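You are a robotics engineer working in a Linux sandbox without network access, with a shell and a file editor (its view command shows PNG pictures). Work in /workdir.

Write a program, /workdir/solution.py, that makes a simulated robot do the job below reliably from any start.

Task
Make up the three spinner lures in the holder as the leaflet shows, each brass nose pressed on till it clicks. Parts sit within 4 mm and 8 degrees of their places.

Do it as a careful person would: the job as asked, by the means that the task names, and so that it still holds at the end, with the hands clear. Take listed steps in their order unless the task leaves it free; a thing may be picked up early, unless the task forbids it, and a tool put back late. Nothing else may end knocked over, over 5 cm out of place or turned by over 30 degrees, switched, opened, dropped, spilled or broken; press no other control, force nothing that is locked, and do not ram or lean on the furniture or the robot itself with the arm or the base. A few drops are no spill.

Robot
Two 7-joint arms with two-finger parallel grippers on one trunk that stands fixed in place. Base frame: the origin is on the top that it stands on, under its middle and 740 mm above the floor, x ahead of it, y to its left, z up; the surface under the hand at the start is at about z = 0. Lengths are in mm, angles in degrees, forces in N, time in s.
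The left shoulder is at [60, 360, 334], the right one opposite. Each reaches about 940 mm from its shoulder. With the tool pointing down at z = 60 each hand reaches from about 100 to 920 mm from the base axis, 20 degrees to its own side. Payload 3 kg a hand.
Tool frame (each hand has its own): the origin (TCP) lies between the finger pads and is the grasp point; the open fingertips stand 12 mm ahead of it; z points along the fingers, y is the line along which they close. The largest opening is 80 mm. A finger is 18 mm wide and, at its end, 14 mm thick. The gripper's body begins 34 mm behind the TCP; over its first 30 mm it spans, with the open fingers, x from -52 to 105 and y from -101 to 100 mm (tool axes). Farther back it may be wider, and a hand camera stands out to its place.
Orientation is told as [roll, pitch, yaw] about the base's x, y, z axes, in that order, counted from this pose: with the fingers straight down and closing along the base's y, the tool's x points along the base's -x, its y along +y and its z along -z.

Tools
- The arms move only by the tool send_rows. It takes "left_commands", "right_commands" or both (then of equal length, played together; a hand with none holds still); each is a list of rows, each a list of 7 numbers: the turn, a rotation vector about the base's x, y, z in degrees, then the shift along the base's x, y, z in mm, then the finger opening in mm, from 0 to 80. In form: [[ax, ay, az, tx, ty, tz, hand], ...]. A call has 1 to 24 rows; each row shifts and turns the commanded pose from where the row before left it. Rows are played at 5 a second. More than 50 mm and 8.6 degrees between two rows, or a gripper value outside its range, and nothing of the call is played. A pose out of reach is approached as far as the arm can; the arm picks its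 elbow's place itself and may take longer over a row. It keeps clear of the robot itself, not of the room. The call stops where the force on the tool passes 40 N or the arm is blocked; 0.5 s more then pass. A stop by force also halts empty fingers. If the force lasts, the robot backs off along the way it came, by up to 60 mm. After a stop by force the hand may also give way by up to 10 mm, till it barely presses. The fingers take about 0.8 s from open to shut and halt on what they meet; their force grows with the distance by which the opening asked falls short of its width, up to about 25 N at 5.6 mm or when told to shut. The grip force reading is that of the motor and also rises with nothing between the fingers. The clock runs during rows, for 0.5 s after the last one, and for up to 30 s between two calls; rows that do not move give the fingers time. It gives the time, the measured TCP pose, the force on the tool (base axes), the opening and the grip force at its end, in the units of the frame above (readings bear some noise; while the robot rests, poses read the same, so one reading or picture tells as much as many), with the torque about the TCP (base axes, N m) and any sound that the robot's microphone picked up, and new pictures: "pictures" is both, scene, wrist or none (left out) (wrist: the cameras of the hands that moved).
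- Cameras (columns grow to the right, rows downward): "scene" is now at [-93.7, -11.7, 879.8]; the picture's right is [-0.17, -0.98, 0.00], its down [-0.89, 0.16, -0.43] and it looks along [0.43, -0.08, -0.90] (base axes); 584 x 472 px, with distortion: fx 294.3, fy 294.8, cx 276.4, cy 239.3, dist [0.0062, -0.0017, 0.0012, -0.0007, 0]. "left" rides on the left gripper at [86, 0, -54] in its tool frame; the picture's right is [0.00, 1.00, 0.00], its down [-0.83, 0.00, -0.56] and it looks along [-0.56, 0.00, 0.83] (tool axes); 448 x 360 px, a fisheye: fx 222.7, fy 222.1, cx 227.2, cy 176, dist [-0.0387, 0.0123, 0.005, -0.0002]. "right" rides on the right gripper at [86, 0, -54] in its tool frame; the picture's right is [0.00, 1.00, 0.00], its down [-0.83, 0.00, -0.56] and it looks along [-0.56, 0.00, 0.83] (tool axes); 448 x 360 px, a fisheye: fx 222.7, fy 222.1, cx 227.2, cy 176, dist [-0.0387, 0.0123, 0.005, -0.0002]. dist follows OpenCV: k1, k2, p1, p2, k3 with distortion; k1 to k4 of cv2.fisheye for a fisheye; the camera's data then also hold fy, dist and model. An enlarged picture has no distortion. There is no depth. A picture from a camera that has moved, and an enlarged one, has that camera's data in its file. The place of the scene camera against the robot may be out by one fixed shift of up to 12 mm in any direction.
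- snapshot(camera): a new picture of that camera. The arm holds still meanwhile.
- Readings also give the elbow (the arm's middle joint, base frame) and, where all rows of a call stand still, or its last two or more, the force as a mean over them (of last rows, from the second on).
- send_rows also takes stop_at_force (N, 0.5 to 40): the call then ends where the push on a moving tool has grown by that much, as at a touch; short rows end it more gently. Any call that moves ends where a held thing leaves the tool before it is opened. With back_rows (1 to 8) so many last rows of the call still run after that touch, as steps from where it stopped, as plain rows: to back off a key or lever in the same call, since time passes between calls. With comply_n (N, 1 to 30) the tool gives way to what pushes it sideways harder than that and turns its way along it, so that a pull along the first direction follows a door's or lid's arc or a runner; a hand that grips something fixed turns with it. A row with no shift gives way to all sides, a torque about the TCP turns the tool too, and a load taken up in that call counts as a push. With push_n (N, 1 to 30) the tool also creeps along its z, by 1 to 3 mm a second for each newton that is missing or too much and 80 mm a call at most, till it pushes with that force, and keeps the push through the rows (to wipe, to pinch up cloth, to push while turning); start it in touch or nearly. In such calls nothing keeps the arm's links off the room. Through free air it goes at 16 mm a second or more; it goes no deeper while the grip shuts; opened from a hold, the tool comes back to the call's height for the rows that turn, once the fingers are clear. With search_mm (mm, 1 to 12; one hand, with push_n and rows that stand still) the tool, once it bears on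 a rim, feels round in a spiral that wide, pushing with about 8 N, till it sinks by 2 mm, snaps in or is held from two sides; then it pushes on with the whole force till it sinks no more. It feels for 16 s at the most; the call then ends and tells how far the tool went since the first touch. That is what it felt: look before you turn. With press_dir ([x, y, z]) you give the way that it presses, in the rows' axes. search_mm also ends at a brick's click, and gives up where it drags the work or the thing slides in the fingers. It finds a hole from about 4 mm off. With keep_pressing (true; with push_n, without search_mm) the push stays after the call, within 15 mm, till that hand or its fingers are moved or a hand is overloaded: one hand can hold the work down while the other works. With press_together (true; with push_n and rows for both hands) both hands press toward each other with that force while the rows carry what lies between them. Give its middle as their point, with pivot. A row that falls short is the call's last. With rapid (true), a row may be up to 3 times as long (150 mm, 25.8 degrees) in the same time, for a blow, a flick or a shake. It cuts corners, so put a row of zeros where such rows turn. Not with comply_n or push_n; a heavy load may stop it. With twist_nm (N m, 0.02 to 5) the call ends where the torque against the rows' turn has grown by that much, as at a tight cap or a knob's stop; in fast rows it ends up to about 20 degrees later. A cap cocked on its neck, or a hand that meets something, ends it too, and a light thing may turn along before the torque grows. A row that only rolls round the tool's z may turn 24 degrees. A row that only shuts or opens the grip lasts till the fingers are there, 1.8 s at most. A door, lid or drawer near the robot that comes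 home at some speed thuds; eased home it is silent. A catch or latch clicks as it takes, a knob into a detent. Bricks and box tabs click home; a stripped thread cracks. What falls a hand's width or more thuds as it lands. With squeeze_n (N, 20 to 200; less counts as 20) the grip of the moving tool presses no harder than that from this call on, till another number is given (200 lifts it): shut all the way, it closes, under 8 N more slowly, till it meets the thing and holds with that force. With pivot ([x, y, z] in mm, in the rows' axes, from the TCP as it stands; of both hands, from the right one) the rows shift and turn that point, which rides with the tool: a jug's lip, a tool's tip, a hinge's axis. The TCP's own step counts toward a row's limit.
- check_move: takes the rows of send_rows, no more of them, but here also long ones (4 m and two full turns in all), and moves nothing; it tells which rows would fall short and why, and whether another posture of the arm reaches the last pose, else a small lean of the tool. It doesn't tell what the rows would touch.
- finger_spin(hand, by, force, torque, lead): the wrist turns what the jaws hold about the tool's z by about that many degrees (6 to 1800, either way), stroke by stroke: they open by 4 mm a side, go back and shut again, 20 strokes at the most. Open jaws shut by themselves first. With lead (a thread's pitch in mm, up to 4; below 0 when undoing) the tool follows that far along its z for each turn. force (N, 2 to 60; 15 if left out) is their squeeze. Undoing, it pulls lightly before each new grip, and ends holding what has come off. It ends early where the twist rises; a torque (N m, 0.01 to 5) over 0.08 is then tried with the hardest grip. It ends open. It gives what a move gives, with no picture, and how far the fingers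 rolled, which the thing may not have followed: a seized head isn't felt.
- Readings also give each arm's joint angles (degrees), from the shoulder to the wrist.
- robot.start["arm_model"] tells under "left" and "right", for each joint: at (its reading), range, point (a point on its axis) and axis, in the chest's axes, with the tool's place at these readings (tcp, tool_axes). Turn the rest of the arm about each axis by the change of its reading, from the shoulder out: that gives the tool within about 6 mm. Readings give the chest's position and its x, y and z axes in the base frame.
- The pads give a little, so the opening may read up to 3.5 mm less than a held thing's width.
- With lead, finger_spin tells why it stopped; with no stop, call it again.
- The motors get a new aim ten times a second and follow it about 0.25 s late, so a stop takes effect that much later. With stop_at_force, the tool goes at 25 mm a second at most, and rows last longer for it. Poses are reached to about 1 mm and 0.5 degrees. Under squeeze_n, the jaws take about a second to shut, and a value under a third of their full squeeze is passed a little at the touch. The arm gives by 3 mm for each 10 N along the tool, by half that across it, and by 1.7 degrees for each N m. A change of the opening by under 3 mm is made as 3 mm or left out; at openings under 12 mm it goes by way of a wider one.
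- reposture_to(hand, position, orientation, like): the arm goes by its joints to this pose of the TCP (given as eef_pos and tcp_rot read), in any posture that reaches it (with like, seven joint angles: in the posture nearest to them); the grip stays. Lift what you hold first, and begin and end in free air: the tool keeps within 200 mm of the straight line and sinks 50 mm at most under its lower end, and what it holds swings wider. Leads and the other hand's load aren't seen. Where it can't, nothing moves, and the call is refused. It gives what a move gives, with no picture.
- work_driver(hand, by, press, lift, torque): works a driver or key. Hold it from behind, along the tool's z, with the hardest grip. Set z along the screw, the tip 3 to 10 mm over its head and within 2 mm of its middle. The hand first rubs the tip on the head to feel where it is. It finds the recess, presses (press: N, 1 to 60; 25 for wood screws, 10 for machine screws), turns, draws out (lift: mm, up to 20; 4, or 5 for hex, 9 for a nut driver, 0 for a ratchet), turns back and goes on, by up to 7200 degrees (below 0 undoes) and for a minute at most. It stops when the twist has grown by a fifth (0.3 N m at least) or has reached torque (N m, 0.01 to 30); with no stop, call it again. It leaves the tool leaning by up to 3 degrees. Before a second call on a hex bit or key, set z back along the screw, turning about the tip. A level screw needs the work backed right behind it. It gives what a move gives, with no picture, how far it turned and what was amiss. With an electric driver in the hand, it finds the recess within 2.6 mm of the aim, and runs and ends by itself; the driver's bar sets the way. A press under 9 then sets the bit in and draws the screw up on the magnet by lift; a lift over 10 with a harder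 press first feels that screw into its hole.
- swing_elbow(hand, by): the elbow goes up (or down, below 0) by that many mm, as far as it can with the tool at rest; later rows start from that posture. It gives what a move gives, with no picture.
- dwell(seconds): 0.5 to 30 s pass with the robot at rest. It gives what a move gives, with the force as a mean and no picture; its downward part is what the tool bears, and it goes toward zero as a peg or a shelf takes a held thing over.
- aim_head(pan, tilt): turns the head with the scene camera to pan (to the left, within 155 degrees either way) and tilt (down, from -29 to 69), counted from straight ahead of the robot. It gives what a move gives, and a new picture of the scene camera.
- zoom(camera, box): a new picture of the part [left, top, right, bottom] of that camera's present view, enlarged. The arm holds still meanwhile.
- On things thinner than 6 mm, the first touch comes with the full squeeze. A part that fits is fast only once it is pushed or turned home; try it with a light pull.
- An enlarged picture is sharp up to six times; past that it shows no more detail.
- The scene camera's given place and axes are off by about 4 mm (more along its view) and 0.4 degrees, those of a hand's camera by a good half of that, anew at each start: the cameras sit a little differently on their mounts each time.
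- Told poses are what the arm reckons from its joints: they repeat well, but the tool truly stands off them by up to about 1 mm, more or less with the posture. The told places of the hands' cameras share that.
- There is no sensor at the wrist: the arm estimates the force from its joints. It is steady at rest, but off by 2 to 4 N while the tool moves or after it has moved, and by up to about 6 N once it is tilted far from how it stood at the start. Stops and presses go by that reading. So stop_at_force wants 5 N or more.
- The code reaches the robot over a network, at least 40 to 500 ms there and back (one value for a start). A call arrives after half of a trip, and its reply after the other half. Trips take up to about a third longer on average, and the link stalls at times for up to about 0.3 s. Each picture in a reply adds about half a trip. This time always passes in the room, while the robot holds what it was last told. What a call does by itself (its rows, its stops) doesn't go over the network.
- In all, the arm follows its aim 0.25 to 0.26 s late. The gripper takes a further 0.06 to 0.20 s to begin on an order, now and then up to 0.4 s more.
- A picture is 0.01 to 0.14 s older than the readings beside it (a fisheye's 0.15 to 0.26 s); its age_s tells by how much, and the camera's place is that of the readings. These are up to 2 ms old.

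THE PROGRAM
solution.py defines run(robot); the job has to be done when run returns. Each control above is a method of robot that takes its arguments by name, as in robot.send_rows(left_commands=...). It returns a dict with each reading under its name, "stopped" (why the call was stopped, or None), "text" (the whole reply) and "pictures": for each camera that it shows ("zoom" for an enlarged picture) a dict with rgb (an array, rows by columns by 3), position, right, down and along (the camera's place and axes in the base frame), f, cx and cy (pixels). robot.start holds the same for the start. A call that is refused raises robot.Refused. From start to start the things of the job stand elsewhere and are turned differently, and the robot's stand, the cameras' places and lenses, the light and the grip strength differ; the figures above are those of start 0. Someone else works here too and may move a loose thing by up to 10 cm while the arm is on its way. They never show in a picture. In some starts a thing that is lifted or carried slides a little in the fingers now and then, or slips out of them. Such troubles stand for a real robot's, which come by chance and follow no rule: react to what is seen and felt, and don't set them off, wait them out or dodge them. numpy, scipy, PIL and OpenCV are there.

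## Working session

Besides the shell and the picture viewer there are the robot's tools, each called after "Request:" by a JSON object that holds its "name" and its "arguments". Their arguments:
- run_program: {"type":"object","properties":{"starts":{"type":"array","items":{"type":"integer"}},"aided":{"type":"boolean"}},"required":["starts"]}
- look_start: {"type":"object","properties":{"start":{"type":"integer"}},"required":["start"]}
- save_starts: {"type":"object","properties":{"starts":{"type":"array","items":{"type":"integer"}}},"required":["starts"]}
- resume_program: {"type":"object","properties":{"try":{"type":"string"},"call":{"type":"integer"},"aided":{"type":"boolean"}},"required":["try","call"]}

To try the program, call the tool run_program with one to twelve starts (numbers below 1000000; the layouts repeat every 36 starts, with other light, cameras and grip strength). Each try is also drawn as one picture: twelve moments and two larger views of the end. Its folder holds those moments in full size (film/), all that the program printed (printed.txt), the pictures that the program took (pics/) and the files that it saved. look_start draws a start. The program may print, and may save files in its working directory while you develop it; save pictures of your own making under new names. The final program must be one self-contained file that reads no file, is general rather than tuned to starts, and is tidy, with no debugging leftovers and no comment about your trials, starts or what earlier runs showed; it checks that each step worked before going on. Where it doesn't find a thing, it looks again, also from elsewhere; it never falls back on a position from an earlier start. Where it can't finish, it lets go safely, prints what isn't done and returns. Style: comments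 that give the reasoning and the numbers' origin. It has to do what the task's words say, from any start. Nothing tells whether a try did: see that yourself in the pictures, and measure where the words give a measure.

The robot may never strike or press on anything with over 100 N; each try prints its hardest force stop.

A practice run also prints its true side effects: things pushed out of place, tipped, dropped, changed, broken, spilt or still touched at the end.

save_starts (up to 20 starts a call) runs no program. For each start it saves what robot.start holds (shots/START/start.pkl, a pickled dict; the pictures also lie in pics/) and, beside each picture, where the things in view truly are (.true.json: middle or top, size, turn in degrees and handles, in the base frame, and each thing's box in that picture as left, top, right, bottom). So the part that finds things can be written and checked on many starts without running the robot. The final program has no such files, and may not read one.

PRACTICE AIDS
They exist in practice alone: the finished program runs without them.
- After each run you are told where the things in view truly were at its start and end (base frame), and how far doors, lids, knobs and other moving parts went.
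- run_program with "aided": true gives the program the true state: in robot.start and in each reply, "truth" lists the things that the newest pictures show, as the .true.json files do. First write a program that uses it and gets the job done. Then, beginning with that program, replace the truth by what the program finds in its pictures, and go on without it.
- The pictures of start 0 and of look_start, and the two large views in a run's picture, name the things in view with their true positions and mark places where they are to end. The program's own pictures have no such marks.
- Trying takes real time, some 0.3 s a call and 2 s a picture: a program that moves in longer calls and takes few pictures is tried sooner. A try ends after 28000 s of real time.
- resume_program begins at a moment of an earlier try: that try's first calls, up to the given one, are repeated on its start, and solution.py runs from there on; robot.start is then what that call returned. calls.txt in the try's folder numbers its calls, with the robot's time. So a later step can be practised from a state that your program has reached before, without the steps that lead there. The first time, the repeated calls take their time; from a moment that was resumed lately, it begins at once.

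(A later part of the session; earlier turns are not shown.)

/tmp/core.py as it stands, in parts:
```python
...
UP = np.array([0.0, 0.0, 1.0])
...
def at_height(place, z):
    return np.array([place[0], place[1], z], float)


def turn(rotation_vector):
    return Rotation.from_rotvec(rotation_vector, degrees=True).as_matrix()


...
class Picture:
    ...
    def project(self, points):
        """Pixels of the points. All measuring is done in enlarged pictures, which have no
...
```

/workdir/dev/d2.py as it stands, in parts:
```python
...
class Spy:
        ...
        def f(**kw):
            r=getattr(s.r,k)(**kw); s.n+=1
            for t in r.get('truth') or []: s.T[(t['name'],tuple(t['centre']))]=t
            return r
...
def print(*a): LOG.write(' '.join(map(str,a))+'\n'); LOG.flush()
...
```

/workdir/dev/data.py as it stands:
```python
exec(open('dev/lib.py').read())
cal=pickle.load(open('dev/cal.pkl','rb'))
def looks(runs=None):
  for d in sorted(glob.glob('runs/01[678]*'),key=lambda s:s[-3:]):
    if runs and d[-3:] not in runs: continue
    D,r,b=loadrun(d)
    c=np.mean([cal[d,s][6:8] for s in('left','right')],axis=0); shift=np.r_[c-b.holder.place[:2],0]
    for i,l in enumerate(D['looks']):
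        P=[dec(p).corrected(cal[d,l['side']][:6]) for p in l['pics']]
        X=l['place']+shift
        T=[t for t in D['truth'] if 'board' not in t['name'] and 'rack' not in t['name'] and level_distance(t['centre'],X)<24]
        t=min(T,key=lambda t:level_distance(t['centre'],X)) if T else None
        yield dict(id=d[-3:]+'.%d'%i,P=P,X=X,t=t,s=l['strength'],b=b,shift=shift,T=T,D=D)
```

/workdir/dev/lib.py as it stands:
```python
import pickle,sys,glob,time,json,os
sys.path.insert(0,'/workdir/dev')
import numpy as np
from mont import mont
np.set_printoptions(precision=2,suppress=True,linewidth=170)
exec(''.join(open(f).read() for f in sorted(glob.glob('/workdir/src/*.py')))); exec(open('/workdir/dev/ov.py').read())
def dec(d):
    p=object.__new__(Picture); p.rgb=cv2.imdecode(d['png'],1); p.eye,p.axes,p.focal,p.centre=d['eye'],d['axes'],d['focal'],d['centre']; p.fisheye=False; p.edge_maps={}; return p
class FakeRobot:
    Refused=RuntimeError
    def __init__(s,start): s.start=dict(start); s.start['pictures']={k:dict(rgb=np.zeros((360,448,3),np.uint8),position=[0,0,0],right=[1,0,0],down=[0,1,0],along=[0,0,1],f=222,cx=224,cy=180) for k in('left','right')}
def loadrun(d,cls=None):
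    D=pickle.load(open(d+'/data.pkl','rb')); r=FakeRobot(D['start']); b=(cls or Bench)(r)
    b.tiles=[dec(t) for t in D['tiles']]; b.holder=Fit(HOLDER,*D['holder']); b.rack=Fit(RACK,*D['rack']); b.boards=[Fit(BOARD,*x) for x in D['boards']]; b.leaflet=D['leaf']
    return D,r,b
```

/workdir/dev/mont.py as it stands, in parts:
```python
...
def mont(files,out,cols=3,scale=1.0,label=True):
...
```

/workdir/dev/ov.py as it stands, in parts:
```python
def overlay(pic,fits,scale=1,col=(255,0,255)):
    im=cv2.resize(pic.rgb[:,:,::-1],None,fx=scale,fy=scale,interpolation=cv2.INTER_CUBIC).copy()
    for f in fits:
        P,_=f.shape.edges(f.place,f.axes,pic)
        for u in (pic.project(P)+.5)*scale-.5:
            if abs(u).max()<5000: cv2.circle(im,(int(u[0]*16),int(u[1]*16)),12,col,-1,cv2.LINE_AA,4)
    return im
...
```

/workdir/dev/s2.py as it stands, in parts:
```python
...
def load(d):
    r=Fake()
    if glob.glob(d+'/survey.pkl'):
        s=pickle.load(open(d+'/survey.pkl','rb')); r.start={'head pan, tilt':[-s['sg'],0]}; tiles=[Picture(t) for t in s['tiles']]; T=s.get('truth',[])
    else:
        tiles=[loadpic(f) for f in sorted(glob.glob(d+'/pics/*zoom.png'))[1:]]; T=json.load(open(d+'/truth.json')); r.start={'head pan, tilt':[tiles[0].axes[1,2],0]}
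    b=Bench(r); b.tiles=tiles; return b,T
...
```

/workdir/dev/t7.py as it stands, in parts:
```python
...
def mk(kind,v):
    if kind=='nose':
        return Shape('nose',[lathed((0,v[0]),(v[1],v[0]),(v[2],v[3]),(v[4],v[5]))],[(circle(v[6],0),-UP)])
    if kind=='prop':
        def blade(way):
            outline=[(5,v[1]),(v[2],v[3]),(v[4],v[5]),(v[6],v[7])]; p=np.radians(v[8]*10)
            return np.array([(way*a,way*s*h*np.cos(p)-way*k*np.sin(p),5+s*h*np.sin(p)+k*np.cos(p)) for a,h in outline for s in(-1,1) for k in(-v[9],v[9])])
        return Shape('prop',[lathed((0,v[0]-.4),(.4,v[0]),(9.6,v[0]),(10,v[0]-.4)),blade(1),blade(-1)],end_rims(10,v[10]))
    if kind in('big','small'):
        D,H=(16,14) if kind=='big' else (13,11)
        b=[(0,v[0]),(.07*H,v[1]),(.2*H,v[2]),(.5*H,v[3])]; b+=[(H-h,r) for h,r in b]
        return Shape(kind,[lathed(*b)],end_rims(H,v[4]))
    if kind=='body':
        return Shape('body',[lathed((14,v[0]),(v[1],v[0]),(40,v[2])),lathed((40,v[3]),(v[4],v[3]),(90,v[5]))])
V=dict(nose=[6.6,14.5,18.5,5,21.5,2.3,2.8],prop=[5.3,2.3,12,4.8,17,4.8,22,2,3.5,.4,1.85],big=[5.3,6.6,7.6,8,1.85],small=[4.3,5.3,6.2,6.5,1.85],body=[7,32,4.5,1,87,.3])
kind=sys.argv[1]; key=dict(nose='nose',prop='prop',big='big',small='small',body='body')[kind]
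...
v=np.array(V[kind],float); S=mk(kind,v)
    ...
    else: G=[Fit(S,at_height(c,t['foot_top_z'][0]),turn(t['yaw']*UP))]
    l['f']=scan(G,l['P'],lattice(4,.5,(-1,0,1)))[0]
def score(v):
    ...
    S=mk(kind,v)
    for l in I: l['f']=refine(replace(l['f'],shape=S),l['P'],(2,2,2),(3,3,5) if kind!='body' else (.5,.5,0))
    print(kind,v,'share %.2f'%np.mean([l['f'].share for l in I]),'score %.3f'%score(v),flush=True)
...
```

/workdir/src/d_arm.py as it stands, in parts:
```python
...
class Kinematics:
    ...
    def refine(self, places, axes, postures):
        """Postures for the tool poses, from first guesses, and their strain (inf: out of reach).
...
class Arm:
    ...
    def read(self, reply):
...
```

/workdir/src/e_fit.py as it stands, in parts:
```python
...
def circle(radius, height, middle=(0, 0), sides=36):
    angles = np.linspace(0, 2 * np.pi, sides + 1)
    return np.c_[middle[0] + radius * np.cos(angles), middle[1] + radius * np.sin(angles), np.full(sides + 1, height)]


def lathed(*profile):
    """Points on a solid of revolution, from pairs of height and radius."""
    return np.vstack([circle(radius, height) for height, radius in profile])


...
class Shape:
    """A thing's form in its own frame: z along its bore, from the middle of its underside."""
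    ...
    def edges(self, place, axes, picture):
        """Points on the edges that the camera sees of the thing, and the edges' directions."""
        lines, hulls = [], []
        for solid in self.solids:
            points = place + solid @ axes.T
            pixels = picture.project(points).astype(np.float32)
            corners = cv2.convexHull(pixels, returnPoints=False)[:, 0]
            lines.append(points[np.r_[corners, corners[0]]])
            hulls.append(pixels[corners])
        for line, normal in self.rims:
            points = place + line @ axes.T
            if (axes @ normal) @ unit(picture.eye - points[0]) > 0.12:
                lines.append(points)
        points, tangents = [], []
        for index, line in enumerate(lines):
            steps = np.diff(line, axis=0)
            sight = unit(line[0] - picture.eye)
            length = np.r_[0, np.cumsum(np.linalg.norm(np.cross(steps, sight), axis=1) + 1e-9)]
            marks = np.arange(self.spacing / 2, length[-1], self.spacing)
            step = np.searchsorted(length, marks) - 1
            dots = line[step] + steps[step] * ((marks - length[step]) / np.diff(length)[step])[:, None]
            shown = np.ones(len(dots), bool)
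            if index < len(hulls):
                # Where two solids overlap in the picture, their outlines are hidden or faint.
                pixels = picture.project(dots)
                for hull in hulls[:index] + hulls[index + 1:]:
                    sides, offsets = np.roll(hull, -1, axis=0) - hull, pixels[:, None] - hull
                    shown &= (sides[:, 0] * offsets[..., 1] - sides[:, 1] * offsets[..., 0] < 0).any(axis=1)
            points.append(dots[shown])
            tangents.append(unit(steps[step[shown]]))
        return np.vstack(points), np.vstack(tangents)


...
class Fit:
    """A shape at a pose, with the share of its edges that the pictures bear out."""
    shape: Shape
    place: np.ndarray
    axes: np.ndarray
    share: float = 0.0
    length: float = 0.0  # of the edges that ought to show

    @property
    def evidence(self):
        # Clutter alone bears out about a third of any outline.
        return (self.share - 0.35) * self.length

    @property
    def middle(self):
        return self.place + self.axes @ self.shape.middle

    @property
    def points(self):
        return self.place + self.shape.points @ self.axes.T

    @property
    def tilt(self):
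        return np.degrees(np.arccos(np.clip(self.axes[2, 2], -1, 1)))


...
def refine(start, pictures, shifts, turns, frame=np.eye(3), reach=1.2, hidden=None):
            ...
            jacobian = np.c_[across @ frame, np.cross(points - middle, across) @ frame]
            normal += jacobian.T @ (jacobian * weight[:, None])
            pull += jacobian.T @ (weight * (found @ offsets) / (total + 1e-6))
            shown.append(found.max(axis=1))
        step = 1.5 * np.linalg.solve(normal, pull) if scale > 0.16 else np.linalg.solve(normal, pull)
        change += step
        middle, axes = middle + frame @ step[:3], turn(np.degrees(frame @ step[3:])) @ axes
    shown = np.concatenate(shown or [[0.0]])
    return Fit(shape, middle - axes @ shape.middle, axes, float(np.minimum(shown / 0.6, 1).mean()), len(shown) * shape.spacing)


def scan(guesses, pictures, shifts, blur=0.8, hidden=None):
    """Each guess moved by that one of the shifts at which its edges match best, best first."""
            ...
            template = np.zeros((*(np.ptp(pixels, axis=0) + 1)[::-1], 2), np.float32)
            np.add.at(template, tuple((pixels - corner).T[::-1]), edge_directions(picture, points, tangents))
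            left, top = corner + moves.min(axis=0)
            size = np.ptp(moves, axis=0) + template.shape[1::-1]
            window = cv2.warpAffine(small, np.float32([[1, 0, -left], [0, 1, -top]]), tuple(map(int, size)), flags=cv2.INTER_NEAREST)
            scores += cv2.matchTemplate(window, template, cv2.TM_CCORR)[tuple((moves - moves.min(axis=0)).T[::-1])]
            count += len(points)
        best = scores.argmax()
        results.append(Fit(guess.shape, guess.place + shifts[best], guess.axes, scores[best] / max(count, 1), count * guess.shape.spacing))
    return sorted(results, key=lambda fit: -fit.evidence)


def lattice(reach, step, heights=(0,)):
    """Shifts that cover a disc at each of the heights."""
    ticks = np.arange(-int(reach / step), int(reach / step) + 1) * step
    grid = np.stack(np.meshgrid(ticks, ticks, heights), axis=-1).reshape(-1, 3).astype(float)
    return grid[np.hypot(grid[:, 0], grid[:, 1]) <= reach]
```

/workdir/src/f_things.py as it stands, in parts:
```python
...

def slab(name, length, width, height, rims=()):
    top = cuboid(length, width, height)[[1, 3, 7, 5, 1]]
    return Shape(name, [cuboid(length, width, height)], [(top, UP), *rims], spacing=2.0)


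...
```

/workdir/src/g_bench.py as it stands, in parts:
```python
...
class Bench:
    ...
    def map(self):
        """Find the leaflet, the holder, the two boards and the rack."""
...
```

View /workdir/v/m.png

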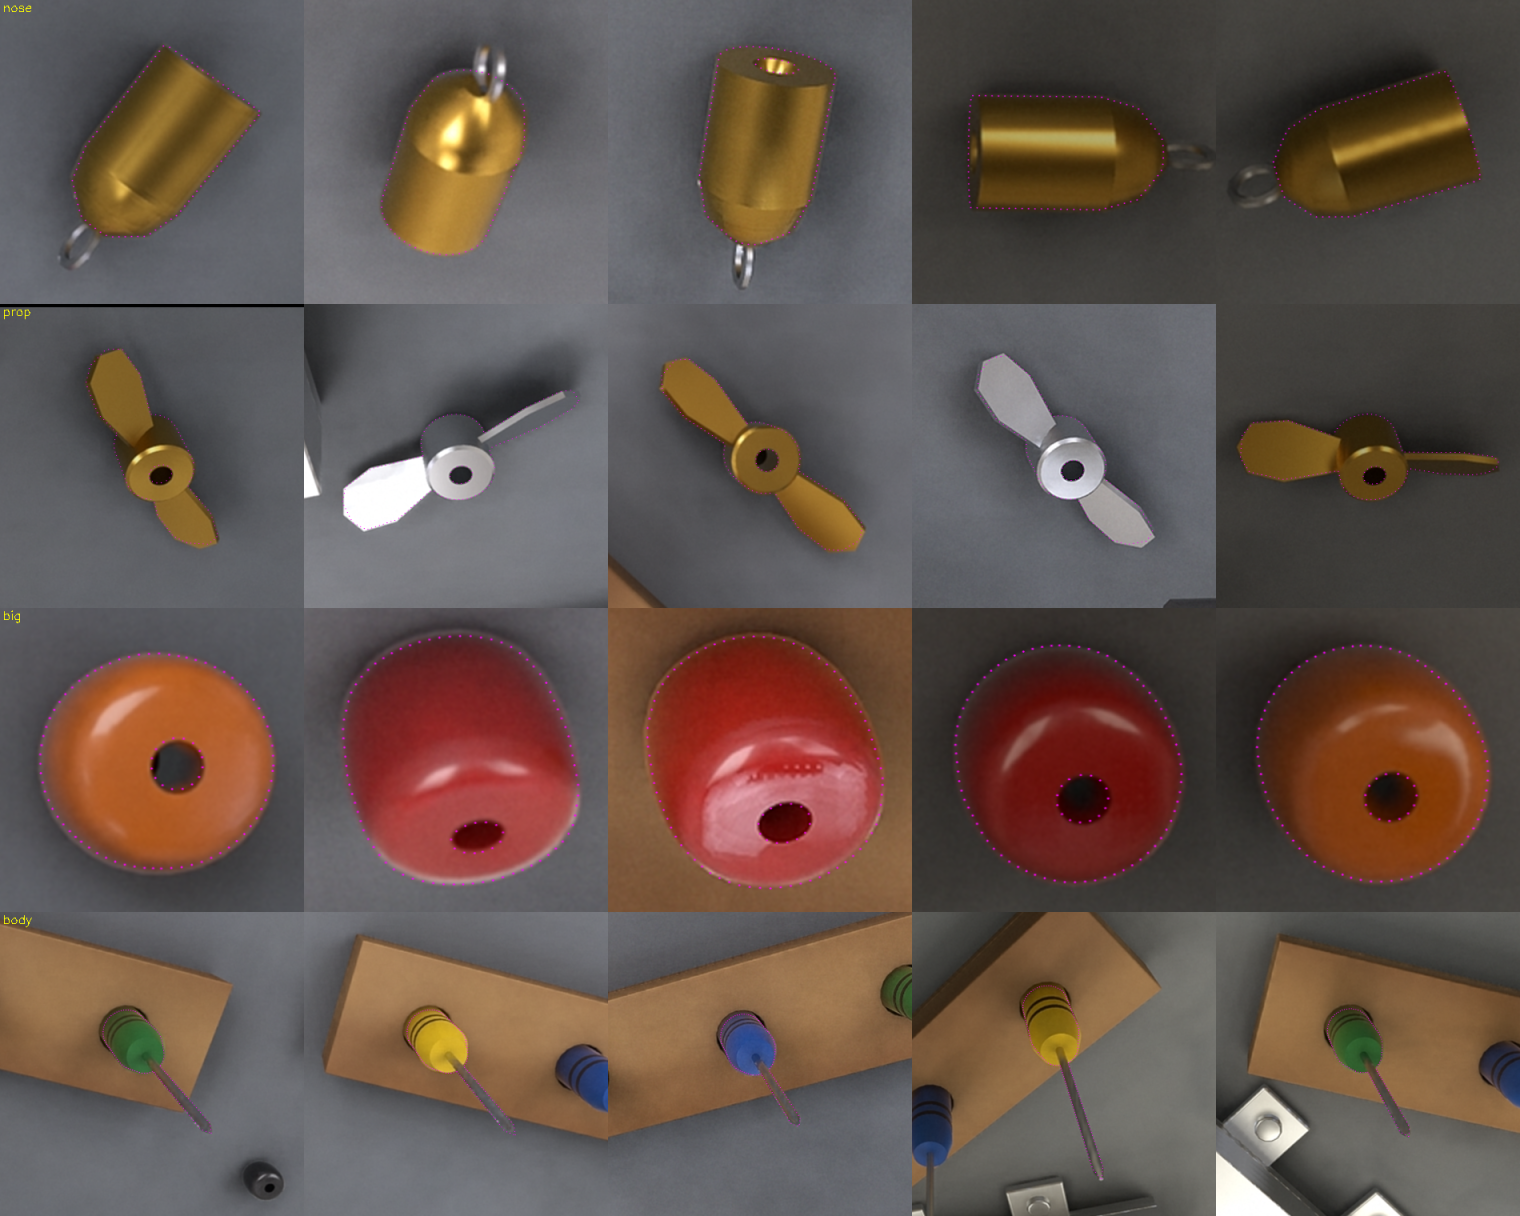

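```bash
cd /workdir; python3 - <<'E'
s=open('src/e_fit.py').read()
old=s[s.index("        lines, hulls = [], []"):s.index("        for line, normal in self.rims:")]
s=s.replace(old,'''        lines, hulls = [], []
        for solid in self.solids:
            points = place + solid @ axes.T
            pixels = picture.project(points).astype(np.float32)
            corners = cv2.convexHull(pixels, returnPoints=False)[:, 0]
            lines.append(points[np.r_[corners, corners[0]]])
            hulls.append((pixels[corners], np.linalg.norm(points.mean(axis=0) - picture.eye)))
''')
old=s[s.index("            if index < len(hulls):"):s.index("            points.append(dots[shown])")]
s=s.replace(old,'''            if index < len(hulls):
                pixels = picture.project(dots)
                for hull, distance in hulls:
                    if distance < hulls[index][1]:
                        # A nearer solid covers what falls inside its outline.
                        sides, offsets = np.roll(hull, -1, axis=0) - hull, pixels[:, None] - hull
                        shown &= (sides[:, 0] * offsets[..., 1] - sides[:, 1] * offsets[..., 0] < 0).any(axis=1)
''')
s=s.replace('''    length: float = 0.0  # of the edges that ought to show
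''','''    length: float = 0.0  # of the edges that ought to show
    colour: str = ""
''')
s=s.replace("return Fit(shape, middle - axes @ shape.middle, axes, float(np.minimum(shown / 0.6, 1).mean()), len(shown) * shape.spacing)",
"""return replace(start, place=middle - axes @ shape.middle, axes=axes,
                   share=float(np.minimum(shown / 0.6, 1).mean()), length=len(shown) * shape.spacing)""")
s=s.replace("results.append(Fit(guess.shape, guess.place + shifts[best], guess.axes, scores[best] / max(count, 1), count * guess.shape.spacing))",
"""results.append(replace(guess, place=guess.place + shifts[best],
                               share=scores[best] / max(count, 1), length=count * guess.shape.spacing))""")
open('src/e_fit.py','w').write(s)
s=open('src/f_things.py').read()
old=s[s.index("BORE = "):s.index("def slab")]
s=s.replace(old,'''def bore_rims(height):
    return [(circle(1.8, 0), -UP), (circle(1.8, height), UP)]


def bead(name, height, radii):
    half = list(zip(np.multiply([0, 0.07, 0.2, 0.5], height), radii))
    return Shape(name, [lathed(*half, *[(height - h, r) for h, r in half])], bore_rims(height))


def blade(way):
    outline, pitch = [(5, 2.6), (14, 4.8), (19.4, 4.0), (21.3, 1.9)], np.radians(36)
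    return np.array([(way * along, way * side * half * np.cos(pitch) - way * skin * np.sin(pitch),
                      5 + side * half * np.sin(pitch) + skin * np.cos(pitch))
                     for along, half in outline for side in (-1, 1) for skin in (-0.4, 0.4)])


# A propeller's blades and a nose's eye lie along the x axis.
EYE = lathed((-0.55, 3.0), (0.55, 3.0))[:, [0, 2, 1]] + 23.7 * UP
BIG_BEAD = bead("big bead", 14, [5.45, 6.85, 7.5, 7.8])
SMALL_BEAD = bead("small bead", 11, [4.8, 5.5, 6.05, 6.4])
PROPELLER = Shape("propeller", [lathed((0, 5), (0.4, 5.4), (9.6, 5.4), (10, 5)), blade(1), blade(-1)], bore_rims(10))
NOSE = Shape("nose", [lathed((0, 6.4), (14.2, 6.4), (18.2, 5.15), (20.8, 2.2)), EYE], [(circle(2.35, 0), -UP)])
BODY = Shape("body", [lathed((0, 6.4), (1, 6.9), (32.5, 6.9), (40, 4.9)), lathed((40, 1.05), (87.5, 1.05), (90, 0.2))])


''')
open('src/f_things.py','w').write(s)
s=open('dev/t7.py').read()
s=s.replace("lathed((14,v[0]),(v[1],v[0]),(40,v[2])),lathed((40,v[3]),(v[4],v[3]),(90,v[5]))","lathed((14,v[0]),(v[1],v[0]),(v[6],v[2])),lathed((v[6],v[3]),(v[4],v[3]),(v[7],v[5]))").replace("body=[7,32,4.5,1,87,.3]","body=[6.9,32.5,4.9,1.05,87.5,.3,40,90]")
s=s.replace("lattice(4,.5,(-1,0,1))","lattice(4,.5,(-1,0,1) if kind!='body' else (0,))").replace("l['P'],(2,2,2),","l['P'],(2,2,2 if kind!='body' else 0),")
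s=s.replace("return Shape('nose',[lathed((0,v[0]),(v[1],v[0]),(v[2],v[3]),(v[4],v[5]))],","return Shape('nose',[lathed((0,v[0]),(v[1],v[0]),(v[2],v[3]),(v[4],v[5])),lathed((-v[7],v[8]),(v[7],v[8]))[:,[0,2,1]]+v[9]*UP],").replace("nose=[6.6,14.5,18.5,5,21.5,2.3,2.8]","nose=[6.4,14.2,18.2,5.15,20.8,2.2,2.35,.55,3,23.7]")
open('dev/t7.py','w').write(s)
E
python3 dev/t7.py nose > /tmp/a.txt 2>&1 & python3 dev/t7.py body > /tmp/b.txt 2>&1; wait; cat /tmp/a.txt /tmp/b.txt | cut -c1-150
```

```text
nose [ 6.4  14.2  18.2   5.15 20.8   2.2   2.35  0.55  3.   23.7 ] share 0.79 score -0.731
nose [ 6.33 14.35 18.05  5.23 20.8   2.12  2.35  0.4   3.15 23.7 ] share 0.80 score -0.745
nose [ 6.33 14.05 18.05  5.23 20.8   2.12  2.35  0.4   3.15 23.7 ] share 0.80 score -0.747
nose [ 6.33 14.05 18.05  5.23 20.8   2.12  2.35  0.4   3.15 23.7 ] share 0.80 score -0.747
err [-0.14 -0.14 -0.08] [0.79 0.8  0.38] tilt [87.38 91.06 90.42 87.11 89.59 92.17 90.54 91.88 87.5  91.01 90.12 88.75 90.79 88.77 90.16 87.93 89.94 9
body [ 6.9  32.5   4.9   1.05 87.5   0.3  40.   90.  ] share 0.80 score -0.758
body [ 6.9  31.9   5.2   1.05 87.35  0.   39.85 89.85] share 0.82 score -0.774
body [ 6.9  31.9   5.28  1.05 87.35 -0.3  39.85 89.25] share 0.82 score -0.776
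body [ 6.9  32.05  5.28  1.05 87.2  -0.38 39.85 89.1 ] share 0.82 score -0.777
err [-0.59 -0.15 -0.  ] [1.01 0.86 0.  ] tilt [0.28 0.31 0.35 0.44 0.33 0.47 0.27 0.18 0.27 0.57 0.74 0.26 0.58 0.22 0.15 0.99 0.39 0.16]
```

```bash
cd /workdir; python3 - <<'E'
s=open('src/f_things.py').read()
s=s.replace("lathed((-0.55, 3.0), (0.55, 3.0))","lathed((-0.4, 3.15), (0.4, 3.15))").replace("lathed((0, 6.4), (14.2, 6.4), (18.2, 5.15), (20.8, 2.2))","lathed((0, 6.35), (14.1, 6.35), (18.1, 5.2), (20.8, 2.1))")
s=s.replace("(32.5, 6.9), (40, 4.9)), lathed((40, 1.05), (87.5, 1.05), (90, 0.2))","(32, 6.9), (40, 5.2)), lathed((40, 1.05), (87.3, 1.05), (90, 0))")
open('src/f_things.py','w').write(s)
E
cat > src/h_know.py <<'E'
# ---------------------------------------------------------------------------------------------
# Telling the parts apart
# ---------------------------------------------------------------------------------------------

def attitudes(shape, leaning):
    """Axes in which the shape rests on a flat top or, if `leaning`, against an edge as well."""
    # Each entry: roll about the shape's x, pitch about its y, and the yaws worth telling apart.
    if shape is PROPELLER:
        ways = [(0, 0, range(0, 180, 10)), (90, 0, range(0, 180, 10))]
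        more = [(roll, pitch, range(0, 360, 10)) for roll, pitch in ((30, 0), (0, 18), (45, 20), (90, 18), (135, 20))]
    elif shape is NOSE:
        ways = [(0, 0, range(0, 180, 20)), (0, 90, range(0, 360, 12))]
        more = [(0, pitch, range(0, 360, 12)) for pitch in (45, 68, 112)]
    elif shape is BODY:
        ways = [(0, 0, [0]), (0, 90, range(0, 360, 6))]
        more = [(0, pitch, range(0, 360, 6)) for pitch in (80, 97)]
    else:
        ways = [(0, 0, [0]), (0, 90, range(0, 180, 20))]
        more = [(0, pitch, range(0, 360, 30)) for pitch in (22, 45, 68)]
    return [turn(yaw * UP) @ turn([0, pitch, 0]) @ turn([roll, 0, 0]) for roll, pitch, yaws in ways + more * leaning for yaw in yaws]


def upright(fit):
    """The same fit the better way up: beads and propellers are alike at both ends."""
    if fit.shape in (NOSE, BODY) or fit.tilt <= 90:
        return fit
    axes = fit.axes * [1, -1, -1]
    return replace(fit, place=fit.middle - axes @ fit.shape.middle, axes=axes)


def recognise(pictures, place, shapes, reach=14, heights=range(5, 33, 3)):
    """For each of the shapes, its best fit with the middle within `reach` of the place; best first."""
    def guesses(shape, middle, leaning):
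        return [Fit(shape, middle - axes @ shape.middle, axes) for axes in attitudes(shape, leaning)]

    fits, level = [], np.median(heights)
    for shape in shapes:
        rough = scan(guesses(shape, at_height(place, level), False), pictures, lattice(reach, 1.2, np.array(heights) - level), 1.2)[0]
        close = scan(guesses(shape, rough.middle, True), pictures, lattice(4, 0.8, range(-4, 5, 2)))[:3]
        fits.append(max((refine(guess, pictures, (2, 2, 2), (12, 12, 12)) for guess in close), key=lambda fit: fit.share))
    return sorted(map(upright, fits), key=lambda fit: -fit.evidence)


def tint(fit, pictures):
    """A part's colour, and that of its surroundings."""
    inner, outer = [], []
    for picture in pictures:
        mask = np.zeros(picture.rgb.shape[:2], np.uint8)
        for solid in fit.shape.solids[:3 if fit.shape is PROPELLER else 1]:
            pixels = picture.project(fit.place + solid @ fit.axes.T)
            cv2.fillConvexPoly(mask, cv2.convexHull(np.round(pixels).astype(np.int32)), 1)
        inner.append(picture.rgb[cv2.erode(mask, np.ones((7, 7))) > 0])
        outer.append(picture.rgb[mask == 0])
    return np.median(np.vstack(inner), axis=0), np.median(np.vstack(outer), axis=0)


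E
cat > dev/t8.py <<'E'
exec(open('dev/data.py').read())
runs=[str(k) for k in range(108,128)][int(sys.argv[1])::2]; out=[]
for l in looks(runs):
    if l['s']==1: continue
    t=time.time(); F=recognise(l['P'],l['X'],[BIG_BEAD,SMALL_BEAD,PROPELLER,NOSE])
    try: c=tint(F[0],l['P'])
    except Exception: c=None
    out.append(dict(id=l['id'],t=l['t'],T=l['T'],s=l['s'],F=[(f.shape.name,f.place,f.axes,f.share,f.length,f.middle,f.tilt,f.evidence) for f in F],c=c,time=time.time()-t,X=l['X']))
pickle.dump(out,open('/tmp/rec%s.pkl'%sys.argv[1],'wb'))
E
export OMP_NUM_THREADS=1 OPENBLAS_NUM_THREADS=1; time (python3 dev/t8.py 0 & python3 dev/t8.py 1; wait)
```

```text
real	7m23.084s
user	14m26.440s
sys	0m0.708s
```

```bash
cd /workdir; cat > dev/t9.py <<'E'
import pickle,numpy as np
np.set_printoptions(precision=2,suppress=True,linewidth=170)
R=sorted(pickle.load(open('/tmp/rec0.pkl','rb'))+pickle.load(open('/tmp/rec1.pkl','rb')),key=lambda r:r['id'])
print(len(R),np.mean([r['time'] for r in R]))
good=[]
for r in R:
    f=r['F'][0]; T=[t for t in r['T'] if all(w in t['name'] for w in f[0].split()) and np.linalg.norm(f[5]-t['centre'])<7]
    ok=bool(T) and abs(min(T[0]['tilt'],180-T[0]['tilt'])-min(f[6],180-f[6]))<6 and f[3]>.62
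    if ok: good.append((r,T[0]))
    else: print(r['id'],'s%.2f'%r['s'],r['t'] and (r['t']['name'],r['t']['tilt'],round(np.linalg.norm(r['X'][:2]-r['t']['centre'][:2]))),'|',' '.join('%s %.2f/%.0f t%.0f z%.0f;'%(g[0],g[3],g[7],g[6],g[5][2]) for g in r['F'][:2]))
print(len(good))
for n in sorted({t['name'] for _,t in good}):
    G=[r for r,t in good if t['name']==n]; sh=np.array([r['F'][0][3] for r in G]); mg=np.array([r['F'][0][7]-r['F'][1][7] for r in G]); s2=[max(g[3] for g in r['F'][1:]) for r in G]
    c=np.array([r['c'][0] for r in G])+4; o=np.array([r['c'][1] for r in G])
    print('%-18s n%d share %.2f %.2f margin %.0f 2nd %.2f'%(n,len(G),sh.min(),sh.mean(),mg.min(),max(s2)),'g/r',np.percentile(c[:,1]/c[:,0],[0,50,100]),'b/r',np.percentile(c[:,2]/c[:,0],[0,50,100]),'L',np.percentile(c.max(1)/o.max(1),[0,50,100]))
E
python3 dev/t9.py
```

```text
260 3.341866898536682
108.0 s0.20 None | small bead 0.22/-13 t89 z36; big bead 0.23/-15 t84 z28;
108.1 s0.15 None | small bead 0.09/-23 t89 z1; big bead 0.06/-30 t89 z4;
108.16 s0.13 None | nose 0.30/-7 t107 z8; small bead 0.27/-7 t52 z9;
109.11 s0.19 None | big bead 0.23/-13 t87 z11; small bead 0.12/-22 t71 z12;
109.16 s0.26 None | big bead 0.10/-26 t89 z33; small bead 0.04/-29 t89 z16;
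110.12 s0.14 None | nose 0.27/-13 t96 z9; small bead 0.20/-14 t69 z14;
110.4 s0.30 ('small white bead', 0, 1) | small bead 0.52/17 t18 z6; nose 0.33/-3 t118 z7;
111.12 s0.10 None | big bead 0.35/1 t67 z6; small bead 0.35/0 t83 z8;
111.13 s0.42 ('silver propeller', 0, 6) | small bead 0.07/-29 t49 z15; big bead 0.07/-33 t67 z13;
112.0 s0.31 ('small white bead', 0, 3) | small bead 0.08/-25 t87 z1; big bead 0.10/-29 t87 z1;
113.13 s0.36 ('small black bead', 0, 5) | small bead 0.74/41 t8 z5; nose 0.58/28 t10 z3;
114.13 s0.10 None | small bead 0.31/-4 t66 z16; big bead 0.27/-9 t64 z15;
114.16 s0.11 None | small bead 0.12/-22 t88 z32; big bead 0.12/-26 t66 z37;
116.13 s0.11 None | nose 0.32/-5 t100 z9; propeller 0.30/-10 t81 z6;
117.0 s0.11 None | small bead 0.27/-7 t87 z36; big bead 0.24/-12 t71 z36;
117.1 s0.11 None | small bead 0.08/-23 t89 z1; big bead 0.08/-29 t86 z1;
117.2 s0.11 None | small bead 0.18/-14 t89 z37; big bead 0.13/-24 t90 z29;
118.10 s0.13 None | small bead 0.40/5 t2 z32; nose 0.34/-1 t88 z7;
118.9 s0.37 ('silver propeller', 0, 10) | propeller 0.59/59 t13 z5; small bead 0.27/-9 t43 z7;
119.10 s0.11 None | small bead 0.36/1 t53 z9; big bead 0.35/0 t53 z8;
119.12 s0.22 None | big bead 0.23/-14 t89 z17; small bead 0.16/-18 t46 z9;
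120.2 s0.46 ('big pink bead', 0, 5) | small bead 0.10/-26 t21 z31; big bead 0.10/-27 t47 z36;
120.3 s0.21 None | big bead 0.23/-14 t86 z15; small bead 0.14/-21 t45 z9;
122.0 s0.40 ('gold propeller', 0, 3) | small bead 0.06/-25 t70 z24; big bead 0.07/-30 t68 z3;
123.0 s0.12 None | small bead 0.22/-14 t88 z36; big bead 0.23/-14 t89 z36;
123.11 s0.33 ('big pink bead', 0, 6) | big bead 0.55/26 t7 z7; small bead 0.44/9 t29 z11;
123.14 s0.11 None | small bead 0.22/-12 t88 z10; big bead 0.23/-13 t88 z10;
123.17 s0.28 None | small bead 0.04/-29 t89 z34; big bead 0.05/-35 t66 z32;
125.0 s0.11 None | big bead 0.28/-7 t86 z36; small bead 0.20/-16 t66 z4;
125.1 s0.24 None | small bead 0.25/-9 t89 z14; big bead 0.25/-11 t88 z13;
125.14 s0.10 None | small bead 0.33/-2 t84 z12; big bead 0.32/-3 t84 z11;
125.18 s0.20 None | small bead 0.06/-25 t89 z1; big bead 0.06/-31 t90 z29;
126.1 s0.12 None | small bead 0.31/-4 t90 z37; big bead 0.25/-12 t87 z32;
126.2 s0.12 None | nose 0.22/-20 t71 z12; small bead 0.12/-24 t72 z1;
126.3 s0.12 None | nose 0.21/-21 t63 z17; small bead 0.08/-25 t87 z1;
126.8 s0.22 ('small black bead', 0, 3) | small bead 0.53/19 t75 z5; nose 0.47/15 t6 z3;
127.0 s0.14 None | big bead 0.23/-15 t78 z30; small bead 0.19/-16 t63 z19;
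127.14 s0.19 None | big bead 0.15/-21 t49 z28; small bead 0.10/-23 t71 z27;
222
big orange bead    n19 share 0.69 0.92 margin 34 2nd 0.71 g/r [0.49 0.53 0.55] b/r [0.17 0.25 0.3 ] L [1.18 1.56 1.93]
big pink bead      n17 share 0.74 0.90 margin 31 2nd 0.66 g/r [0.58 0.61 0.65] b/r [0.61 0.71 0.81] L [1.17 1.83 1.99]
big red bead       n19 share 0.66 0.87 margin 21 2nd 0.70 g/r [0.27 0.33 0.42] b/r [0.23 0.31 0.39] L [0.79 1.48 1.69]
brass nose         n60 share 0.66 0.80 margin 43 2nd 0.60 g/r [0.69 0.75 0.81] b/r [0.25 0.31 0.38] L [1.   1.2  1.58]
gold propeller     n37 share 0.67 0.80 margin 61 2nd 0.66 g/r [0.7  0.75 0.81] b/r [0.24 0.31 0.38] L [0.91 1.31 1.93]
silver propeller   n20 share 0.62 0.74 margin 38 2nd 0.65 g/r [0.91 0.98 1.03] b/r [0.87 0.94 1.09] L [0.98 1.39 1.74]
small black bead   n16 share 0.66 0.78 margin 12 2nd 0.59 g/r [0.87 0.98 1.05] b/r [0.81 0.97 1.09] L [0.38 0.48 0.53]
small white bead   n16 share 0.71 0.93 margin 24 2nd 0.69 g/r [0.9  0.97 1.01] b/r [0.8  0.93 1.04] L [1.1  1.67 1.96]
small yellow bead  n18 share 0.77 0.93 margin 22 2nd 0.63 g/r [0.79 0.82 0.87] b/r [0.19 0.25 0.34] L [0.94 1.8  2.05]
```

```bash
cd /workdir; cat > dev/t10.py <<'E'
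exec(open('dev/data.py').read())
ids=sys.argv[1:]; R={r['id']:r for k in '01' for r in pickle.load(open('/tmp/rec%s.pkl'%k,'rb'))}
SH={s.name:s for s in (BIG_BEAD,SMALL_BEAD,PROPELLER,NOSE)}; ims=[]
for l in looks([i[:3] for i in ids]):
    if l['id'] in ids:
        f=R[l['id']]['F'][0]; F=Fit(SH[f[0]],f[1],f[2])
        for p in l['P'][:2 if f[3]>.45 else 1]:
            im=overlay(p,[F]); cv2.putText(im,l['id'],(5,25),0,.8,(0,255,255),2); ims.append(im)
mont(ims,'v/m.png',4,.85)
E
rm -f v/m.png; python3 dev/t10.py 110.4 118.9 123.11 126.8 109.16 123.17 125.1 119.12
```

```text
(no output)
```

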